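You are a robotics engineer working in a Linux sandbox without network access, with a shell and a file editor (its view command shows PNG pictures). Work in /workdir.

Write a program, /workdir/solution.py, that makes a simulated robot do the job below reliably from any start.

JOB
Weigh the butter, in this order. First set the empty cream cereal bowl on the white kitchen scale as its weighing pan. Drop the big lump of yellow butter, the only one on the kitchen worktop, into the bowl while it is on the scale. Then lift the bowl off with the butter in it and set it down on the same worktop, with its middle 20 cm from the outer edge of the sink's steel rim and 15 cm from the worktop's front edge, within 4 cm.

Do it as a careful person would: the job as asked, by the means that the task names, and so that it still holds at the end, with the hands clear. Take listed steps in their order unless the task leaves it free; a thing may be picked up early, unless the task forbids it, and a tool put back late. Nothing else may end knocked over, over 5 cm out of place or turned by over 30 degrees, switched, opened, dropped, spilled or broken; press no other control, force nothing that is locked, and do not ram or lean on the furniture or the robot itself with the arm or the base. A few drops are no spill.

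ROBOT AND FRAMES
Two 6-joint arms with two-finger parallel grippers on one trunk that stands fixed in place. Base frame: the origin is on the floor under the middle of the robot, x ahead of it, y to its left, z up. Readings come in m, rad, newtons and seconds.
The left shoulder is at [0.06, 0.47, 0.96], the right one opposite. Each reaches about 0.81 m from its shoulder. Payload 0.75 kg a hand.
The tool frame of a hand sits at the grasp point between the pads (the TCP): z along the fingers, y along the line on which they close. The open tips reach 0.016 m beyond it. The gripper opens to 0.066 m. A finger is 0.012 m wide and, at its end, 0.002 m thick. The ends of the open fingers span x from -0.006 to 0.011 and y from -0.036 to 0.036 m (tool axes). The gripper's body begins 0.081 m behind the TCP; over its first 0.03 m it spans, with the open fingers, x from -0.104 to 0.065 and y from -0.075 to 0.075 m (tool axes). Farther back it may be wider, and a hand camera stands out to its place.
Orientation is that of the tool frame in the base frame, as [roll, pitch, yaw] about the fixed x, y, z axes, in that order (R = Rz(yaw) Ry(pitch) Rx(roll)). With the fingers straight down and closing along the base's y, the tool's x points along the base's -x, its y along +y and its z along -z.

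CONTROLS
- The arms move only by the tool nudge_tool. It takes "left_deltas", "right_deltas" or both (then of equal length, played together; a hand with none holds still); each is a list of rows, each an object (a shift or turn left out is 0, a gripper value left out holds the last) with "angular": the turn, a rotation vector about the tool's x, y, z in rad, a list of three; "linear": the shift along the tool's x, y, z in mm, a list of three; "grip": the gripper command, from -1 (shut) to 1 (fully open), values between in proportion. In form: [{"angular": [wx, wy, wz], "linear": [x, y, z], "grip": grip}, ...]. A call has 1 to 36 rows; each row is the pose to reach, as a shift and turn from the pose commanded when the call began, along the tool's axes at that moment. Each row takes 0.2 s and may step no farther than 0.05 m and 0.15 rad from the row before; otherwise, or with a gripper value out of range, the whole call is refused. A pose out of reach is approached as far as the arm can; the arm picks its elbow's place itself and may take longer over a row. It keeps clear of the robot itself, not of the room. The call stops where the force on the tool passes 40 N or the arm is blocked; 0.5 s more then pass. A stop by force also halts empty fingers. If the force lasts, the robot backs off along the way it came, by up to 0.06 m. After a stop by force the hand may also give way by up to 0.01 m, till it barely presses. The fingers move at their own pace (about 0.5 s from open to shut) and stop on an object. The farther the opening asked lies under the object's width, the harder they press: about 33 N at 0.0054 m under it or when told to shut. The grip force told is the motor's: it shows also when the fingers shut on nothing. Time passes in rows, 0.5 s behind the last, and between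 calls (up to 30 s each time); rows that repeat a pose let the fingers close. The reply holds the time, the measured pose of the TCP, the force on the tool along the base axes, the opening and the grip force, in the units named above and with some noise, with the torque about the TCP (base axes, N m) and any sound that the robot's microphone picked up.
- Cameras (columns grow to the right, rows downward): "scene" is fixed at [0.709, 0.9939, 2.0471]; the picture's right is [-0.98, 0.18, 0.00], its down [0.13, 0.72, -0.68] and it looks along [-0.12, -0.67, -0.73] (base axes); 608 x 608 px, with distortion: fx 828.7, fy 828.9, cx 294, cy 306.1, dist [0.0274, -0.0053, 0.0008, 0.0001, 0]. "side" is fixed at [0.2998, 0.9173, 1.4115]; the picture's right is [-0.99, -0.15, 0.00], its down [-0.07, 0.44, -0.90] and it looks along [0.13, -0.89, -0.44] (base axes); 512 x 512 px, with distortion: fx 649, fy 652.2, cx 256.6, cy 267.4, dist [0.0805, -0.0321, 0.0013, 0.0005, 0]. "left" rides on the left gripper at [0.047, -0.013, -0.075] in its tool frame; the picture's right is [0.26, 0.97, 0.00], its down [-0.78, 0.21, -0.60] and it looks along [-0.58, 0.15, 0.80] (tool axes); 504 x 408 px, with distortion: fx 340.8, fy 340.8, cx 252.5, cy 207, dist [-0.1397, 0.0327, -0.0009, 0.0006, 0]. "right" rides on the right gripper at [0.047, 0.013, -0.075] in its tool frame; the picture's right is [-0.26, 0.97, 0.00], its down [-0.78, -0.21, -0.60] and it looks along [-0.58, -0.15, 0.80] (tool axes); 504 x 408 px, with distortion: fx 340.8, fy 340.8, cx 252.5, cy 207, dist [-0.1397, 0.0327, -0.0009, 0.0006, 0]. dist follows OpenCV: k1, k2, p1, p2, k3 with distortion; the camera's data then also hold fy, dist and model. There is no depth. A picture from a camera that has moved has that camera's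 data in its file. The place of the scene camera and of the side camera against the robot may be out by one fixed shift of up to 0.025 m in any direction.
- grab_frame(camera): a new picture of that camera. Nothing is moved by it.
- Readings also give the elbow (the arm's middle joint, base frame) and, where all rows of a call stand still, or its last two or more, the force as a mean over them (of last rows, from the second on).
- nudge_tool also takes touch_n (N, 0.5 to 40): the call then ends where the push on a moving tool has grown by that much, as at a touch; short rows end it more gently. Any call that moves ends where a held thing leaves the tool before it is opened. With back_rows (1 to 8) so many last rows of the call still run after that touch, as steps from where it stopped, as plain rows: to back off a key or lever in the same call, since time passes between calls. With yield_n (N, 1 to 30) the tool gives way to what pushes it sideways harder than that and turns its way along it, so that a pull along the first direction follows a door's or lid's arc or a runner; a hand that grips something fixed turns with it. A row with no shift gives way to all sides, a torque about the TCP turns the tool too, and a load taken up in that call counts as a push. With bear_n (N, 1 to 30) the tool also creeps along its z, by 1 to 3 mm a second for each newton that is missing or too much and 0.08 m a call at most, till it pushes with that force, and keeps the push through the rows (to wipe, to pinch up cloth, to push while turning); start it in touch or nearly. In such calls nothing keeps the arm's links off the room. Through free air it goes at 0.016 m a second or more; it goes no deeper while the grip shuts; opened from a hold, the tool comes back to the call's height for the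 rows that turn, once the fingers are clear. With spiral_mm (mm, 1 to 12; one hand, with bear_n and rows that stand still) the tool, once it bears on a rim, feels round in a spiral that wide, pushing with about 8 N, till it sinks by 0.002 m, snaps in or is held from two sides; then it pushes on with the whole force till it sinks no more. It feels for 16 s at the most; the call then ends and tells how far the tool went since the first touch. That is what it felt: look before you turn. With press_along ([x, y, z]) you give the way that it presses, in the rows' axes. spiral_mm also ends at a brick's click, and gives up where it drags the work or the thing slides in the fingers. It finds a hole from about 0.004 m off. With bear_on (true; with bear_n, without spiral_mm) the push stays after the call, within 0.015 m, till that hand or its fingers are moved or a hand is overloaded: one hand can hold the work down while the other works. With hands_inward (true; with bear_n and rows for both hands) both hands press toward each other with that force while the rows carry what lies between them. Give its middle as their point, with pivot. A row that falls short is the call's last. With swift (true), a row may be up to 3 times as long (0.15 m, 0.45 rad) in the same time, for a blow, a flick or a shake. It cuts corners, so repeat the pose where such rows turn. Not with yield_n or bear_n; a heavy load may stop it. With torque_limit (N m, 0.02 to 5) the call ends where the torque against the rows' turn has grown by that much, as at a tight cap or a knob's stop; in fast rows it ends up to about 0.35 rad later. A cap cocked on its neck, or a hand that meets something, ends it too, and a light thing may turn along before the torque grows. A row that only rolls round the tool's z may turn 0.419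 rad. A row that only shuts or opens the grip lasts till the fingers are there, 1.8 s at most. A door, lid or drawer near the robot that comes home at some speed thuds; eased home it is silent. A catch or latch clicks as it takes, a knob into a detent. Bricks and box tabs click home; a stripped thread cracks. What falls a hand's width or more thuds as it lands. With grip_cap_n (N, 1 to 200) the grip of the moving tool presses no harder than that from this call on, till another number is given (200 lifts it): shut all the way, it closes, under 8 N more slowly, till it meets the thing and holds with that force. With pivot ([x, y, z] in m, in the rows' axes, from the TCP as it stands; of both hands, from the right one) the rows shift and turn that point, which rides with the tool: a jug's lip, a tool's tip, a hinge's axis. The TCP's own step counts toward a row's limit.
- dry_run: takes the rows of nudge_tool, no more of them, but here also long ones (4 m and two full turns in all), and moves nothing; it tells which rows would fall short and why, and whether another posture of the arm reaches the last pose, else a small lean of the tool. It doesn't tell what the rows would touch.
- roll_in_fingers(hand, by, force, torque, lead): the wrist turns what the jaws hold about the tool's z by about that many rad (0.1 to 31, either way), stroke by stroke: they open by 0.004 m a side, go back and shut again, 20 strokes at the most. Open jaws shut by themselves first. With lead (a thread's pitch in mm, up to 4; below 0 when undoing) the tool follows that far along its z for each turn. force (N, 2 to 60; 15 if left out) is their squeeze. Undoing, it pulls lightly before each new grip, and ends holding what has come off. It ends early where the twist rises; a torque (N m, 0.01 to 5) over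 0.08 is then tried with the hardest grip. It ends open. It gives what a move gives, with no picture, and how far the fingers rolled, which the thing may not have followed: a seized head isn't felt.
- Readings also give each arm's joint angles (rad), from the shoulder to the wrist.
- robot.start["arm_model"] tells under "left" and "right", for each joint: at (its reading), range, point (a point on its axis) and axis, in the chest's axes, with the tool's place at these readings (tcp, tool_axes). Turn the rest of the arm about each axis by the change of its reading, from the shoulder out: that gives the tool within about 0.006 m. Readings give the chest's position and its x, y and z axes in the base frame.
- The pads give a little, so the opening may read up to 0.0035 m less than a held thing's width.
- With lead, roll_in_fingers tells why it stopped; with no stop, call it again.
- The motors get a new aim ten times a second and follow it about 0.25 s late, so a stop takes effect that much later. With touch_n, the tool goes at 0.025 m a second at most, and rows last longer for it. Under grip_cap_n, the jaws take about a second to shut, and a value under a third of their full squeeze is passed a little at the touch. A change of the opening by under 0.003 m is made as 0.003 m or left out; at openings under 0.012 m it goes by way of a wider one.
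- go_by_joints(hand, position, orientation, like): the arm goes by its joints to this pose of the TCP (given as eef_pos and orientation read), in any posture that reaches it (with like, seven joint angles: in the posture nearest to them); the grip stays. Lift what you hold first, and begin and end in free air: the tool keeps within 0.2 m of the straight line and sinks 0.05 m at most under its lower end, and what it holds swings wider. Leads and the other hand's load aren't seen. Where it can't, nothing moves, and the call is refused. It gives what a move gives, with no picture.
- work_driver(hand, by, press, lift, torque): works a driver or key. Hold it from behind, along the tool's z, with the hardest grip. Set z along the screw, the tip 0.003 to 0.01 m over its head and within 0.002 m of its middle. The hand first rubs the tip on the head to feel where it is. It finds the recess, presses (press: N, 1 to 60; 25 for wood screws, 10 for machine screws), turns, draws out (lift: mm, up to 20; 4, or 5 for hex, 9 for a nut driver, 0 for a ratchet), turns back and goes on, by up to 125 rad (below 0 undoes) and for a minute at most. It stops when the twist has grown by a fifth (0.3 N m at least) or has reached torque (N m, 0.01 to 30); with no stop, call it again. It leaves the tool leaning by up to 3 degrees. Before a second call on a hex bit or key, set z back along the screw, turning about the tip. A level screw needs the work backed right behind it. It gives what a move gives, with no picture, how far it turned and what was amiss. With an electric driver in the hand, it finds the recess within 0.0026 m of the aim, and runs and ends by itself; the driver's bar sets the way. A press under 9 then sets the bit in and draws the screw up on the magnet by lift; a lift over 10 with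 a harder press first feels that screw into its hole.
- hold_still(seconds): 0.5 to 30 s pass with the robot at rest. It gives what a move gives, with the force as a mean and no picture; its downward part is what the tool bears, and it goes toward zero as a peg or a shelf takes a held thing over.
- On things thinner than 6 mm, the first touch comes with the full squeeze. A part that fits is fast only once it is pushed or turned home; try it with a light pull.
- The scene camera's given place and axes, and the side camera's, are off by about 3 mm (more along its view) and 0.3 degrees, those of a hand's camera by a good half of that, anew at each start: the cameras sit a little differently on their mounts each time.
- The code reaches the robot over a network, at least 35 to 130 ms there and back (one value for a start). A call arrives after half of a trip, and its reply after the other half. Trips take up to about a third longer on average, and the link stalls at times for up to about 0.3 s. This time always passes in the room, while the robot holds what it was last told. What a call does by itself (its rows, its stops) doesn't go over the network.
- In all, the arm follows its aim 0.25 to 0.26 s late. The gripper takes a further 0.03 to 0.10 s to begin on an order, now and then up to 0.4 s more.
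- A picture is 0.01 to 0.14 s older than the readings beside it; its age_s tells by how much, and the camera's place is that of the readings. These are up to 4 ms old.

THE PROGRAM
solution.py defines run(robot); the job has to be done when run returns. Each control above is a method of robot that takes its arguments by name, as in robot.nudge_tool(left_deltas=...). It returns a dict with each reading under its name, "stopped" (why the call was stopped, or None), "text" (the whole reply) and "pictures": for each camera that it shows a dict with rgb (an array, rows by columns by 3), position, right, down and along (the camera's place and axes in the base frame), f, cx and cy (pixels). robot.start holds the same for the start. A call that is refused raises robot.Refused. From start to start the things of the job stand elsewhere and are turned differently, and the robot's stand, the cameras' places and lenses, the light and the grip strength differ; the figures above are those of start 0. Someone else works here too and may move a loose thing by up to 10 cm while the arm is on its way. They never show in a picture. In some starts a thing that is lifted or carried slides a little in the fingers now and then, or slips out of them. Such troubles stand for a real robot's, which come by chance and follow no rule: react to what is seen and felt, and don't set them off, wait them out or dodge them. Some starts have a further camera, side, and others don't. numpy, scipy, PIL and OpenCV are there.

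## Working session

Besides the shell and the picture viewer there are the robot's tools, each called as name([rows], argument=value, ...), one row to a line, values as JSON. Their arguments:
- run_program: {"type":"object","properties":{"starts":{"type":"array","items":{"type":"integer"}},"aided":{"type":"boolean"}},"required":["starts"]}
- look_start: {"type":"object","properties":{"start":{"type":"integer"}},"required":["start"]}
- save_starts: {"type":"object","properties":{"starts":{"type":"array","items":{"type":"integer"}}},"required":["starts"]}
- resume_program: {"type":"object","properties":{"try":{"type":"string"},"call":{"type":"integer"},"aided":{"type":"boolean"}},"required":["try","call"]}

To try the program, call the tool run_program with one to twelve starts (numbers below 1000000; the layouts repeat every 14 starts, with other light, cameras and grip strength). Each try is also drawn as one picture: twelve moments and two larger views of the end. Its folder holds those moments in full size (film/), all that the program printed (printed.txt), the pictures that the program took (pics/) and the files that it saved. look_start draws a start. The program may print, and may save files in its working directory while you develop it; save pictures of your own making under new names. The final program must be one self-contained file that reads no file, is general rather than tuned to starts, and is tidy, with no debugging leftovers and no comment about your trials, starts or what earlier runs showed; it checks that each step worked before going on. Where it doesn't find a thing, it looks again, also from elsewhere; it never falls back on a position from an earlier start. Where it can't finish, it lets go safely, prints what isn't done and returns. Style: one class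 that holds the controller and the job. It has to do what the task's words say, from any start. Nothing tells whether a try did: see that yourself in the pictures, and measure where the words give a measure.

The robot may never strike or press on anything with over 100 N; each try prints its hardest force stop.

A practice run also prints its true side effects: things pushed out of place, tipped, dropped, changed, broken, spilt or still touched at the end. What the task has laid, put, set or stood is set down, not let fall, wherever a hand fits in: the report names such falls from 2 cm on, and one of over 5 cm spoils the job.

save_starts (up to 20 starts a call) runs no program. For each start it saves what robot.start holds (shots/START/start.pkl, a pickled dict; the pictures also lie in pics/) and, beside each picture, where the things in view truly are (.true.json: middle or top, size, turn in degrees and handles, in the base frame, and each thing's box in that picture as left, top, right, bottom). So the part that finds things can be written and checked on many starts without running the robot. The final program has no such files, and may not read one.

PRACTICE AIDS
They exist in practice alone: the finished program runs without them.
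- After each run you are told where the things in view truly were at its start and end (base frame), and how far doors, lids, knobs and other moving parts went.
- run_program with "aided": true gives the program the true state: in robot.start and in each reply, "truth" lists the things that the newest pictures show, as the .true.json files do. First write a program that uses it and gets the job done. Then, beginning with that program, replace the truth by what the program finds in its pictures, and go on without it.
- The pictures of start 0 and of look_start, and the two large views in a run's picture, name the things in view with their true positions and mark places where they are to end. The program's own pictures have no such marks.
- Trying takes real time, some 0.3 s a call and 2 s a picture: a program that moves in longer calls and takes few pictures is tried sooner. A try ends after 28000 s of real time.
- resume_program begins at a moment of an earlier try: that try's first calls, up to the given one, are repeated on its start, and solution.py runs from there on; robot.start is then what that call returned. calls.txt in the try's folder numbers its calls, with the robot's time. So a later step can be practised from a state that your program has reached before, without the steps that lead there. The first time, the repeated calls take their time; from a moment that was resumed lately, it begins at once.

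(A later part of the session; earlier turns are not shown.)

```bash
cd /workdir && cat see.py
```

```text
"""Weigh the butter: bowl onto the scale, butter into the bowl, bowl onto its place on the worktop.

Things are found by fitting their known outlines to the pictures. The fixed cameras give the first,
rough places. Each grasp is then guided by the hand's own camera, which shares the errors of the
arm's readings and so tells truly where a thing is against the fingers. Units are metres and radians.
"""
import functools
import itertools
from types import SimpleNamespace

import cv2
import numpy as np
from scipy.spatial.transform import Rotation

AHEAD, LEFT, UP = np.eye(3)
LEVEL = np.array([1.0, 1.0, 0.0])

# The place asked for the bowl, and how near it has to stand to its places.
FROM_SINK, FROM_FRONT = 0.20, 0.15
GOAL_TOLERANCE, PAN_TOLERANCE = 0.022, 0.032

# The things. Each model has its origin in the middle of its underside.
WORKTOP_Z = 0.91
BOWL_RADIUS, BOWL_HEIGHT, BOWL_FOOT = 0.0745, 0.068, 0.034
BOWL_RING = (0.033, 0.012)  # radius and height of the groove round its floor
PERCH_OUT, PERCH_HEIGHT, PERCH_TIP = 0.017, 0.012, np.radians(20)  # how its foot rests half off the scale
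BOWL_WALL = ((0.036, 0.007), (0.050, 0.017), (0.060, 0.028), (0.067, 0.040), (0.0715, 0.052), (0.0745, 0.066))
SCALE_LENGTH, SCALE_WIDTH, SCALE_HEIGHT, SCALE_CORNER = 0.22, 0.17, 0.018, 0.018
PAN_OFFSET = 0.018  # from the scale's middle, away from its display
BUTTER_LAYERS = (  # height, half thickness, half width, sideways shift
    (0.000, 0.0170, 0.0250, 0.001), (0.012, 0.0185, 0.0270, 0.001), (0.024, 0.0183, 0.0260, 0.001),
    (0.036, 0.0164, 0.0235, 0.000), (0.046, 0.0134, 0.0205, -0.002), (0.053, 0.0085, 0.0155, -0.005),
    (0.057, 0.0050, 0.0095, -0.005))
BUTTER_TIPS = np.radians([0, 94, -105])  # it stands, or lies on one of its broad sides

# The pinch on the bowl's wall: its distance from the bowl's axis, its height, and the wall's slope there.
PINCH_RADIUS, PINCH_HEIGHT, PINCH_LEAN = 0.067, 0.045, np.radians(26)
PINCH_WAY = np.radians(21)  # the slant of the hand's way to it
EMPTY_OPENING, SNUG_OPENING, PINCH_OPENING, RELEASE_OPENING, FULL_OPENING = 0.003, 0.011, 0.046, 0.05, 0.066
BOWL_SQUEEZE, BUTTER_SQUEEZE = 200, 7  # newtons; butter dents easily
BOWL_WIDTHS, BUTTER_WIDTHS = (0.0068, 0.018), (0.018, 0.061)  # the openings that tell of a good hold
BOWL_STANDOFFS, BUTTER_STANDOFFS = (0.12, 0.08, 0.05), (0.12, 0.085, 0.06, 0.03)
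BOWL_LIFT, BUTTER_LIFT = 0.022, 0.035
MOST_MOVED = 0.14  # how far from its last place a thing is sought
MOST_STEPS = 14

# The arms. Lookouts are places for the left hand, from the scale's middle; the right hand mirrors them.
SIDES = {"left": 1, "right": -1}
BOWL_HAND = "left"
UPPER_ARM, FOREARM, HAND_LENGTH = 0.306, 0.3, 0.2
STIFF_STRETCH, EASY_STRETCH, FAR_STRETCH, FULL_STRETCH = 0.55, 0.565, 0.58, 0.602  # from shoulder to wrist
EASY_LEAN, EASY_REACH, MOST_SHORT = 0.76, 0.70, 0.018
WRIST_BEND, WRIST_ROLL = 2.1, 2.3
CLEAR_Z = WORKTOP_Z + 0.145  # above this, the fingers pass over everything
SHOULDER_PLAY = 0.055  # radians for each metre of reach
MOST_LEAD, MOST_TURN_LEAD, MOST_MISREAD = 0.06, 0.12, 0.1
LOOKOUTS = np.array([(-0.10, 0.41, 0.25), (-0.13, 0.24, 0.25), (-0.19, 0.48, 0.28)])
GRIPPER_HULL = np.array([(x, y, -0.081) for x in (-0.104, -0.05, 0, 0.065) for y in (-0.075, 0, 0.075)]
                        + [(0, side * y, z) for side in (-1, 1) for y, z in ((0.05, -0.025), (0.07, -0.055))]
                        + [(0.05, 0, -0.065)])

# The part of the room that is searched, as a plan with square cells.
CELL = 0.003
PLAN = np.stack(np.meshgrid(np.arange(0.15, 1.05, CELL), np.arange(-0.75, 0.75, CELL), [0], indexing="ij"), -1)[:, :, 0]

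# Weights on the colour planes, which are log green, log green/red and log blue/green.
ANY_COLOUR = np.array([1.0, 2.5, 2.0], np.float32)
PALE = np.array([0.7, 1.0, 1.0], np.float32)
YELLOW = np.array([0.0, 1.0, -0.8], np.float32)


# ---------------------------------------------------------------- geometry

def unit(vectors):
    return vectors / np.maximum(np.linalg.norm(vectors, axis=-1, keepdims=True), 1e-12)


def capped(vector, length):
    return unit(vector) * min(np.linalg.norm(vector), length)


def apart(a, b):
    """The distance between two points as seen from above."""
    return np.linalg.norm((a - b) * LEVEL, axis=-1)


def at_height(point, z):
    return point * LEVEL + z * UP


def turned(rotation_vector):
    return Rotation.from_rotvec(rotation_vector).as_matrix()


def turn_between(frame, other):
    """The rotation vector, in a frame's own axes, that turns it into another."""
    return Rotation.from_matrix(frame.T @ other).as_rotvec()


def yaw_of(rotation):
    return np.arctan2(rotation[1, 0], rotation[0, 0])


def tool_frame(heading, lean=0.0, roll=0.0):
    """The tool's axes with the fingers leaning from straight down toward a level heading, then rolled."""
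    z = np.sin(lean) * heading - np.cos(lean) * UP
    x = -np.cos(lean) * heading - np.sin(lean) * UP
    return np.c_[x, np.cross(z, x), z] @ turned(roll * UP)


def circle(radius, z, count=72):
    angle = np.linspace(0, 2 * np.pi, count, endpoint=False)
    return np.c_[radius * np.cos(angle), radius * np.sin(angle), np.full(count, z)]


def resample(loop, count):
    loop = np.vstack([loop, loop[:1]])
    way = np.r_[0, np.cumsum(np.linalg.norm(np.diff(loop, axis=0), axis=1))]
    stations = np.linspace(0, way[-1], count, endpoint=False)
    return np.stack([np.interp(stations, way, axis) for axis in loop.T], -1)


def silhouette(cloud, eye, count):
    """The outline of a convex cloud of points as seen from the eye."""
    ahead = unit(cloud.mean(0) - eye)
    side = unit(np.cross(ahead, np.eye(3)[np.abs(ahead).argmin()]))
    rays = cloud - eye
    flat = rays @ np.c_[side, np.cross(ahead, side)] / np.maximum(rays @ ahead, 1e-3)[:, None]
    return resample(cloud[cv2.convexHull(flat.astype(np.float32), returnPoints=False)[:, 0]], count)


# ---------------------------------------------------------------- models of the things

def scale_outline():
    arcs = circle(SCALE_CORNER, SCALE_HEIGHT - 0.001, 32) @ turned(np.pi / 32 * UP)
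    return resample(arcs + np.sign(arcs) * [SCALE_LENGTH / 2 - SCALE_CORNER, SCALE_WIDTH / 2 - SCALE_CORNER, 0], 120)


def butter_cloud():
    ring = circle(1, 0, 28)
    ring = np.sign(ring) * np.abs(ring) ** 0.8
    return np.vstack([ring * [thick, wide, 0] + [shift, 0, z] for z, thick, wide, shift in BUTTER_LAYERS])


BOWL_CLOUD = np.vstack([circle(radius, z, 48) for radius, z in BOWL_WALL])
BOWL_RIM = circle(BOWL_RADIUS, BOWL_HEIGHT - 0.0015)
SCALE_OUTLINE = scale_outline()
BUTTER_CLOUD = butter_cloud()


def bowl_contours(eye):
    """The bowl's lines as seen from the eye, each as (closed loop, which of its points show, look).

    From close by, the near side of the rim shows as a light ridge between the inner and the outer wall.
    """
    wall = silhouette(BOWL_CLOUD, eye, 72)
    ring = circle(*BOWL_RING, 36)
    at_rim = ring + (eye - ring) * (BOWL_HEIGHT - BOWL_RING[1]) / max(eye[2] - BOWL_RING[1], 1e-3)
    near_side = (((eye - BOWL_RIM) * (unit(BOWL_RIM * LEVEL) - 0.25 * UP)).sum(1) > 0) & (np.linalg.norm(eye) < 0.3)
    return [(BOWL_RIM, ~near_side, "edge"),
            (BOWL_RIM * [0.97, 0.97, 1.015], near_side, "ridge"),
            (wall, wall[:, 2] < BOWL_HEIGHT - 0.012, "edge"),
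            (ring, apart(at_rim, 0) < BOWL_RADIUS - 0.008, "groove")]


def scale_contours(eye):
    return [(SCALE_OUTLINE, np.ones(len(SCALE_OUTLINE), bool), "pale")]


def butter_contours(cloud):
    return lambda eye: [(silhouette(cloud, eye, 60), np.ones(60, bool), "yellow")]


def level_at(scale, point):
    """The height of the surface under a point."""
    x, y, _ = np.abs((point - scale.position) @ scale.rotation)
    return WORKTOP_Z + SCALE_HEIGHT * (x < SCALE_LENGTH / 2 and y < SCALE_WIDTH / 2)


def perches(scale):
    """How a bowl rests half off each side of the scale; 'tip' is the rotation vector by which it tilts."""
    for outward in (LEFT, -LEFT, AHEAD, -AHEAD):
        place = placed(scale, outward * (np.array([SCALE_LENGTH, SCALE_WIDTH, 0]) / 2 + PERCH_OUT) + PERCH_HEIGHT * UP)
        yield SimpleNamespace(position=place, level=place[2], tip=PERCH_TIP * scale.rotation @ np.cross(UP, outward))


# ---------------------------------------------------------------- pictures

def make_view(picture, fixed):
    """The camera model and colour planes of a picture; 'clear' is 0 where the dark robot is in the way."""
    rgb = cv2.GaussianBlur(picture["rgb"].astype(np.float32), (0, 0), 0.8)
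    red, green, blue = np.moveaxis(np.log(rgb + 8), -1, 0)
    lit = np.percentile(red, 85)
    robot = (red < lit - 1.15) | ((red < lit - 0.45) & (blue - red > -0.12))
    robot = cv2.morphologyEx(robot.astype(np.uint8), cv2.MORPH_OPEN, np.ones((9, 9), np.uint8))
    planes = np.dstack([green, green - red, blue - green])
    return SimpleNamespace(
        fixed=fixed,
        eye=np.array(picture["position"], float),
        axes=np.array([picture["right"], picture["down"], picture["along"]], float),
        focal=np.array([picture["f"], picture.get("fy", picture["f"])], float),
        centre=np.array([picture["cx"], picture["cy"]], float),
        dist=np.array(picture.get("dist", np.zeros(5)), float),
        planes=planes,
        usual_yellow=np.median((planes @ YELLOW)[red >= lit - 0.6]),
        clear=1 - cv2.dilate(robot, np.ones((7, 7), np.uint8)).astype(np.float32))


def project(view, points):
    """The pixels of points of the base frame; what is far out of view lands far off the picture."""
    local = (points - view.eye) @ view.axes.T
    x, y = np.moveaxis(local[..., :2] / np.maximum(local[..., 2:], 1e-3), -1, 0)
    k1, k2, p1, p2, k3 = view.dist
    r2 = np.minimum(x * x + y * y, 1.6)
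    gain = 1 + r2 * (k1 + r2 * (k2 + r2 * k3)) + 2 * np.clip(p1 * y + p2 * x, -0.01, 0.01)
    return np.stack([x * gain + p2 * r2, y * gain + p1 * r2], -1) * view.focal + view.centre


def sample(image, pixels, border=cv2.BORDER_REPLICATE):
    """An image's values at a list or a table of pixels."""
    table = np.clip(pixels, -9999, 9999).astype(np.float32).reshape(len(pixels), -1, 2)
    values = cv2.remap(image, table, None, cv2.INTER_LINEAR, borderMode=border)
    return values.reshape(pixels.shape[:-1] + image.shape[2:])


def is_clear(view, pixels):
    return sample(view.clear, pixels, cv2.BORDER_CONSTANT) > 0.99


def changed(record, **fields):
    return SimpleNamespace(**{**vars(record), **fields})


def without(view, cloud):
    """The view with the part hidden by a convex thing left out."""
    hull = cv2.convexHull(np.clip(project(view, cloud), -9999, 9999).astype(np.int32))
    clear = cv2.polylines(cv2.fillConvexPoly(view.clear.copy(), hull, 0), [hull], True, 0, 5)
    return changed(view, clear=clear)


def levelled(fit, yaw=None):
    """The fit's view and place after the camera is turned so that the thing stands level, at a known yaw."""
    view = fit.view
    mend = turned(-fit.lean)
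    if yaw is not None:
        mend = turned(((yaw - yaw_of(mend @ fit.rotation) + np.pi / 2) % np.pi - np.pi / 2) * UP) @ mend
    place = view.eye + mend @ (fit.position - view.eye)
    sunk = (place[2] - fit.level) * UP
    return changed(view, eye=view.eye - sunk, axes=view.axes @ mend.T), place - sunk


def plan_view(view, z):
    """The picture redrawn from above for things at the height z: colour planes, and where they are known."""
    pixels = project(view, PLAN + z * UP)
    blur = CELL / 3 * view.focal[0] / max(view.eye[2] - z, 0.1)
    return sample(cv2.GaussianBlur(view.planes, (0, 0), blur), pixels), is_clear(view, pixels).astype(np.float32)


def peaks(score, count, spacing, near=None, within=MOST_MOVED):
    """The best cells of a plan: anywhere, or else within a distance of a thing."""
    score = score * (apart(PLAN, near.position) < within if near else 1)
    cells = []
    while len(cells) < count and score.max() > 0:
        cells.append(np.unravel_index(score.argmax(), score.shape))
        score[apart(PLAN, PLAN[cells[-1]]) < spacing] = 0
    return cells


def outline_matches(view, z, outlines):
    """For each level outline, how well the edges in the plan follow it round every cell."""
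    planes, known = plan_view(view, z)
    dx, dy = np.gradient(planes * ANY_COLOUR, axis=(0, 1))
    weight = cv2.erode(known, np.ones((3, 3), np.uint8)) / ((dx * dx + dy * dy).sum(-1) + 0.05 ** 2)
    fields = [cv2.GaussianBlur(field.sum(-1) * weight, (0, 0), 0.7 if view.fixed else 1.3)
              for field in (dx * dx - dy * dy, 2 * dx * dy)]
    scores = np.zeros(known.shape + (len(outlines),))
    for index, outline in enumerate(outlines):
        along = np.roll(outline, -1, 0) - np.roll(outline, 1, 0)
        twice_normal = 2 * np.arctan2(-along[:, 0], along[:, 1])
        cells = np.round(outline[:, :2] / CELL).astype(int)
        half = np.abs(cells).max()
        for field, part in zip(fields, (np.cos(twice_normal), np.sin(twice_normal))):
            kernel = np.zeros((2 * half + 1, 2 * half + 1), np.float32)
            np.add.at(kernel, tuple((cells + half).T), part / len(outline))
            scores[..., index] += cv2.filter2D(field, -1, kernel, borderType=cv2.BORDER_CONSTANT)
    return scores


def edge_strength(view, profiles, look):
    """How much each place of colour profiles, taken outward across a contour, has that contour's look."""
    def drop(values):
        return np.roll(values, 2, 1) - np.roll(values, -2, 1)

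    light = profiles[..., 0]
    if look == "ridge":
        return 2 * cv2.blur(light - np.maximum(np.roll(light, 7, 1), np.roll(light, -7, 1)), (3, 1))
    if look == "groove":
        return 6 * (np.minimum(np.roll(light, 3, 1), np.roll(light, -3, 1)) - light)
    if look == "yellow":
        return 2.5 * drop(np.clip(profiles @ YELLOW - view.usual_yellow, -0.02, 0.3))
    if look == "pale":
        return drop(profiles @ PALE)
    step = drop(profiles)
    return np.linalg.norm(step * ANY_COLOUR, axis=-1) * np.where(step[..., 0] + 2 * step[..., 1] > -0.05, 1, 0.5)


def match_contour(view, points, look, window):
    """Seek edges across a closed contour. Gives for each point whether it is in view, and a row of
    its normal, the edge's pixel, that pixel's spread, the window in pixels and the edge's worth."""
    pixels = project(view, points)
    normals = unit(np.roll(pixels, -1, 0) - np.roll(pixels, 1, 0))[:, ::-1] * [1, -1]
    normals *= np.sign(((pixels - pixels.mean(0)) * normals).sum())
    per_metre = view.focal[0] / np.maximum(np.linalg.norm(points - view.eye, axis=1), 0.04)[:, None]
    pace, width = np.maximum(0.0004 * per_metre, 0.7), np.maximum(window * per_metre, 1.2)
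    half = int(1.5 * (width / pace).max()) + 9
    offsets = np.arange(-half, half + 1) * pace
    places = pixels[:, None] + offsets[..., None] * normals[:, None]
    clear = is_clear(view, places)
    strength = edge_strength(view, sample(view.planes, places), look) * clear
    crest = (strength >= np.roll(strength, 1, 1)) & (strength >= np.roll(strength, -1, 1))
    worth = np.tanh(strength / 0.25) * np.exp(-0.5 * (offsets / width) ** 2) * crest
    worth[:, :8] = worth[:, -8:] = 0
    best = np.arange(len(points)), worth.argmax(1)
    return clear[:, half], np.c_[normals, places[best], np.maximum(0.0012 * per_metre, 0.7), width, worth[best]]


def fit_model(view, contours, position, yaw, level, reach):
    """Pull a model's contours onto the picture's edges, from a first pose that is within 'reach'.

    The thing stands at the height 'level'. A hand camera is read some degrees wrong, so the thing may seem
    to lean. In the result, 'shown' is the share of the contours that is in view, 'support' tells how well
    that share lies on edges, and 'afloat' how far the thing had to leave its level for it.
    """
    tilt, slack = (0.002, 0.001) if view.fixed else (0.07, 0.012)
    state = np.r_[position, 0, 0, yaw]

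    def pose(s):
        return s[:3], turned([s[3], s[4], 0]) @ turned(s[5] * UP)

    def afloat(origin, rotation):
        return view.eye[2] - level - rotation[:, 2] @ (view.eye - origin)

    def misfit(s):
        origin, rotation = pose(s)
        across = ((project(view, origin + points @ rotation.T) - targets) * normals).sum(1)
        return np.r_[across / spread, s[3:5] / tilt, afloat(origin, rotation) / slack,
                     (s - state) / [0.03, 0.03, 0.03, 0.3, 0.3, 0.5]]

    for window in np.r_[np.geomspace(reach, 0.002, 7), 0.002, 0.0015]:
        origin, rotation = pose(state)
        rows, total = [], 0
        for loop, shows, look in contours((view.eye - origin) @ rotation):
            in_view, matches = match_contour(view, origin + loop @ rotation.T, look, window)
            rows.append(np.c_[loop, matches][shows & in_view])
            total += shows.sum()
        rows = np.vstack(rows)
        if len(rows) < 10:
            return None
        points, normals, targets, (spread, width, worth) = rows[:, :3], rows[:, 3:5], rows[:, 5:7], rows[:, 7:].T
        trial = state.copy()
        for _ in range(3):
            residual = misfit(trial)
            slope = np.stack([misfit(trial + step) - residual for step in np.eye(6) * 1e-5], -1) / 1e-5
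            weight = np.ones(len(residual))
            weight[:len(rows)] = 0.3 * worth / (1 + (2 * residual[:len(rows)] * spread / width) ** 2)
            trial -= np.linalg.solve(slope.T @ (slope * weight[:, None]), slope.T @ (weight * residual))
        state = trial
    origin, rotation = pose(state)
    return SimpleNamespace(view=view, position=origin, rotation=rotation, lean=np.r_[state[3:5], 0], tip=np.zeros(3),
                           level=level, afloat=afloat(origin, rotation), support=worth.mean(), shown=len(rows) / total)


def placed(fit, points):
    return fit.position + points @ fit.rotation.T


def colours(fit, points):
    """The colours at those points of a fitted model that are in view."""
    pixels = project(fit.view, placed(fit, points))
    return sample(fit.view.planes, pixels)[is_clear(fit.view, pixels)]


def contrast(fit, inner, outer):
    inside, outside = colours(fit, inner), colours(fit, outer)
    return np.median(inside, 0) - np.median(outside, 0) if min(len(inside), len(outside)) >= 5 else np.zeros(3)


def best_fit(fits, support, shown, looks_right):
    good = [fit for fit in fits if fit and fit.support > support and fit.shown > shown
            and abs(fit.afloat) < 0.035 and looks_right(fit)]
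    return max(good, key=lambda fit: fit.support * fit.shown ** 0.3, default=None)


# ---------------------------------------------------------------- finding the things

def bowl_fits(view, scale, like, count, within):
    """Fits of a bowl that is tipped like another: at that one's place, and at the round rims near it."""
    def contours(eye):
        return [(loop @ turn.T, shows, look) for loop, shows, look in bowl_contours(eye @ turn)]

    turn, rim_z = turned(like.tip), like.level + BOWL_HEIGHT
    eye = like.position + (view.eye - like.position) @ turn
    sizes = [1.0] if view.fixed else [0.86, 0.93, 1.0, 1.07, 1.15]
    scores = outline_matches(changed(view, eye=eye, axes=view.axes @ turn), rim_z,
                             [circle(BOWL_RADIUS * size, 0, 160) for size in sizes])
    places = [like.position]
    for cell in peaks(scores.max(-1), count, 0.012, like, within):
        rim = eye + (PLAN[cell] + rim_z * UP - eye) / sizes[scores[cell].argmax()]
        places.append(like.position + turn @ (rim - BOWL_HEIGHT * UP - like.position))
    perched = np.linalg.norm(like.tip) > PERCH_TIP / 2
    fits = [fit_model(view, contours, place, 0, like.level if perched else level_at(scale, place), 0.008) for place in places]
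    return [changed(fit, rotation=fit.rotation @ turn, tip=fit.rotation @ like.tip) for fit in fits if fit]


def find_bowl(view, scale, before=None):
    """The bowl near where it was seen before, or else anywhere, standing level or half off the scale."""
    def looks_right(fit):
        light, green, _ = contrast(fit, BOWL_RIM * [0.85, 0.85, 1], BOWL_RIM * [1.3, 1.3, 1])
        return light > -0.35 and green > -0.03 and np.median(colours(fit, BOWL_RIM) @ YELLOW) > view.usual_yellow - 0.12

    def search(likes, count, within):
        fits = [fit for like in likes for fit in bowl_fits(view, scale, like, count, within)]
        return best_fit(fits, 0.55, 0.35, looks_right)

    if before:
        return search([before], 7, MOST_MOVED)
    standing = SimpleNamespace(position=WORKTOP_Z * UP, level=WORKTOP_Z, tip=np.zeros(3))
    return search([standing], 7, np.inf) or search(perches(scale), 3, SCALE_LENGTH / 2)


def find_scale(view, before=None, within=MOST_MOVED):
    """The scale, with its x axis pointing away from the display."""
    def looks_right(fit):
        return contrast(fit, SCALE_OUTLINE * [0.9, 0.88, 1], SCALE_OUTLINE * [1.25, 1.3, 1]) @ PALE > 0.2

    yaws = np.radians(np.arange(0, 180, 6))
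    outline = resample(SCALE_OUTLINE, 260)
    scores = outline_matches(view, WORKTOP_Z + SCALE_HEIGHT, [outline @ turned(-yaw * UP) for yaw in yaws])
    fit = best_fit([fit_model(view, scale_contours, PLAN[cell] + WORKTOP_Z * UP, yaws[scores[cell].argmax()],
                              WORKTOP_Z, 0.015) for cell in peaks(scores.max(-1), 6, 0.015, before, within)],
                   0.62, 0.45, looks_right)
    if fit:
        end = np.array([(x, y, SCALE_HEIGHT) for x in np.linspace(0.076, 0.096, 5) for y in np.linspace(-0.06, 0.06, 25)])
        marks = [np.std(light[:, 0]) if len(light) else 0 for light in (colours(fit, end), colours(fit, end * [-1, 1, 1]))]
        if marks[0] > marks[1]:
            fit.rotation = fit.rotation @ turned(np.pi * UP)
    return fit


def yellow_spots(view, z, near, within=MOST_MOVED):
    """Places at the height z that are clearly yellower than their surroundings, over the butter's size."""
    planes, known = plan_view(view, z)
    yellow = np.maximum(planes @ YELLOW - view.usual_yellow, 0)
    radius = np.hypot(*np.mgrid[-20:21, -20:21]) * CELL
    means = []
    for part, least in ((radius < 0.016, 0.5), ((radius > 0.042) & (radius < 0.06), 0.15)):
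        kernel = (part / part.sum()).astype(np.float32)
        share = cv2.filter2D(known, -1, kernel)
        means.append(np.where(share > least, cv2.filter2D(yellow * known, -1, kernel) / np.maximum(share, least), np.nan))
    score = np.nan_to_num(means[0] - means[1])
    return [PLAN[cell] + z * UP for cell in peaks(score * (score > 0.1), 2, 0.05, near, within)]


def find_butter(view, scale, before=None):
    """The butter, 'standing' or else lying on a side; 'cloud' in the result is its shape as it rests."""
    def looks_right(fit):
        outline = silhouette(fit.cloud, (view.eye - fit.position) @ fit.rotation, 60)
        middle = outline.mean(0)
        return contrast(fit, middle + 0.6 * (outline - middle), middle + 1.4 * (outline - middle)) @ YELLOW > 0.1

    spots = yellow_spots(view, (before.level if before else WORKTOP_Z) + 0.027, before)
    fits = []
    for tipped in BUTTER_TIPS:
        cloud = BUTTER_CLOUD @ turned(tipped * LEFT)
        cloud -= at_height((cloud.min(0) + cloud.max(0)) / 2, cloud[:, 2].min())
        for spot, yaw in itertools.product(spots, np.radians(np.arange(0, 360, 40))):
            level = level_at(scale, spot)
            fit = fit_model(view, butter_contours(cloud), at_height(spot, level), yaw, level, 0.012)
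            if fit:
                fits.append(changed(fit, cloud=cloud, standing=not tipped, support=fit.support - 0.06 * bool(tipped)))
        if best_fit(fits, 0.72, 0.8, looks_right):
            break
    return best_fit(fits, 0.47, 0.55, looks_right)


def first_line(view, origin, outward, distances, span, darker):
    """The first long straight edge on the worktop that is met going outward: (unit normal, offset) or None."""
    normals = [turned(angle * UP) @ outward for angle in np.radians(np.arange(-7, 7.1, 1))]
    distances, span = np.arange(*distances, 0.002), np.arange(*span, 0.003)
    strength = np.zeros((len(normals), len(distances)))
    for row, normal in zip(strength, normals):
        pixels = project(view, origin + distances[:, None, None] * normal + span[:, None] * np.cross(UP, normal))
        planes = sample(view.planes, pixels) * ANY_COLOUR
        in_picture = sample(np.ones_like(view.clear), pixels, cv2.BORDER_CONSTANT) > 0.99
        known = np.roll(is_clear(view, pixels), 5, 0) & np.roll(in_picture, -3, 0)
        step = cv2.blur(np.roll(planes, 2, 0) - np.roll(planes, -2, 0), (9, 1))
        size = step[..., 0] if darker else np.linalg.norm(step, axis=-1)
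        for index in range(5, len(distances) - 3):
            if known[index].sum() >= 40:
                row[index] = np.percentile(size[index][known[index]], 35)
    met = np.flatnonzero(strength.max(0) > 0.16)
    if len(met) == 0:
        return None
    nearby = strength[:, met[0]:met[0] + 7]
    angle, index = np.unravel_index(nearby.argmax(), nearby.shape)
    return normals[angle], normals[angle] @ origin + distances[met[0] + index]


def find_goal(view, scale):
    """The bowl's place, measured from the front edge and from the rim of the sink, left of the scale."""
    inside = at_height(scale.position - 0.05 * AHEAD + 0.2 * LEFT, WORKTOP_Z)
    front = first_line(view, inside, -AHEAD, (0.06, 0.3), (-0.2, 0.3), darker=True)
    sink = first_line(view, inside, LEFT, (0.08, 0.35), (-0.3, 0.06), darker=False)
    if front is None or sink is None:
        return None
    offsets = front[1] - FROM_FRONT, sink[1] - FROM_SINK, WORKTOP_Z
    return SimpleNamespace(position=np.linalg.solve([front[0], sink[0], UP], offsets))


def shows_butter_in(view, bowl):
    inside = changed(bowl, position=bowl.position + 0.04 * turned(bowl.tip) @ UP)
    return bool(yellow_spots(view, bowl.level + 0.04, inside, 0.043))


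def agreed(findings):
    """The first finding that another one bears out, else the first there is, else None."""
    findings = [finding for finding in findings if finding]
    borne_out = [a for a, b in itertools.permutations(findings, 2) if apart(a.position, b.position) < 0.025]
    return next(iter(borne_out + findings), None)
```

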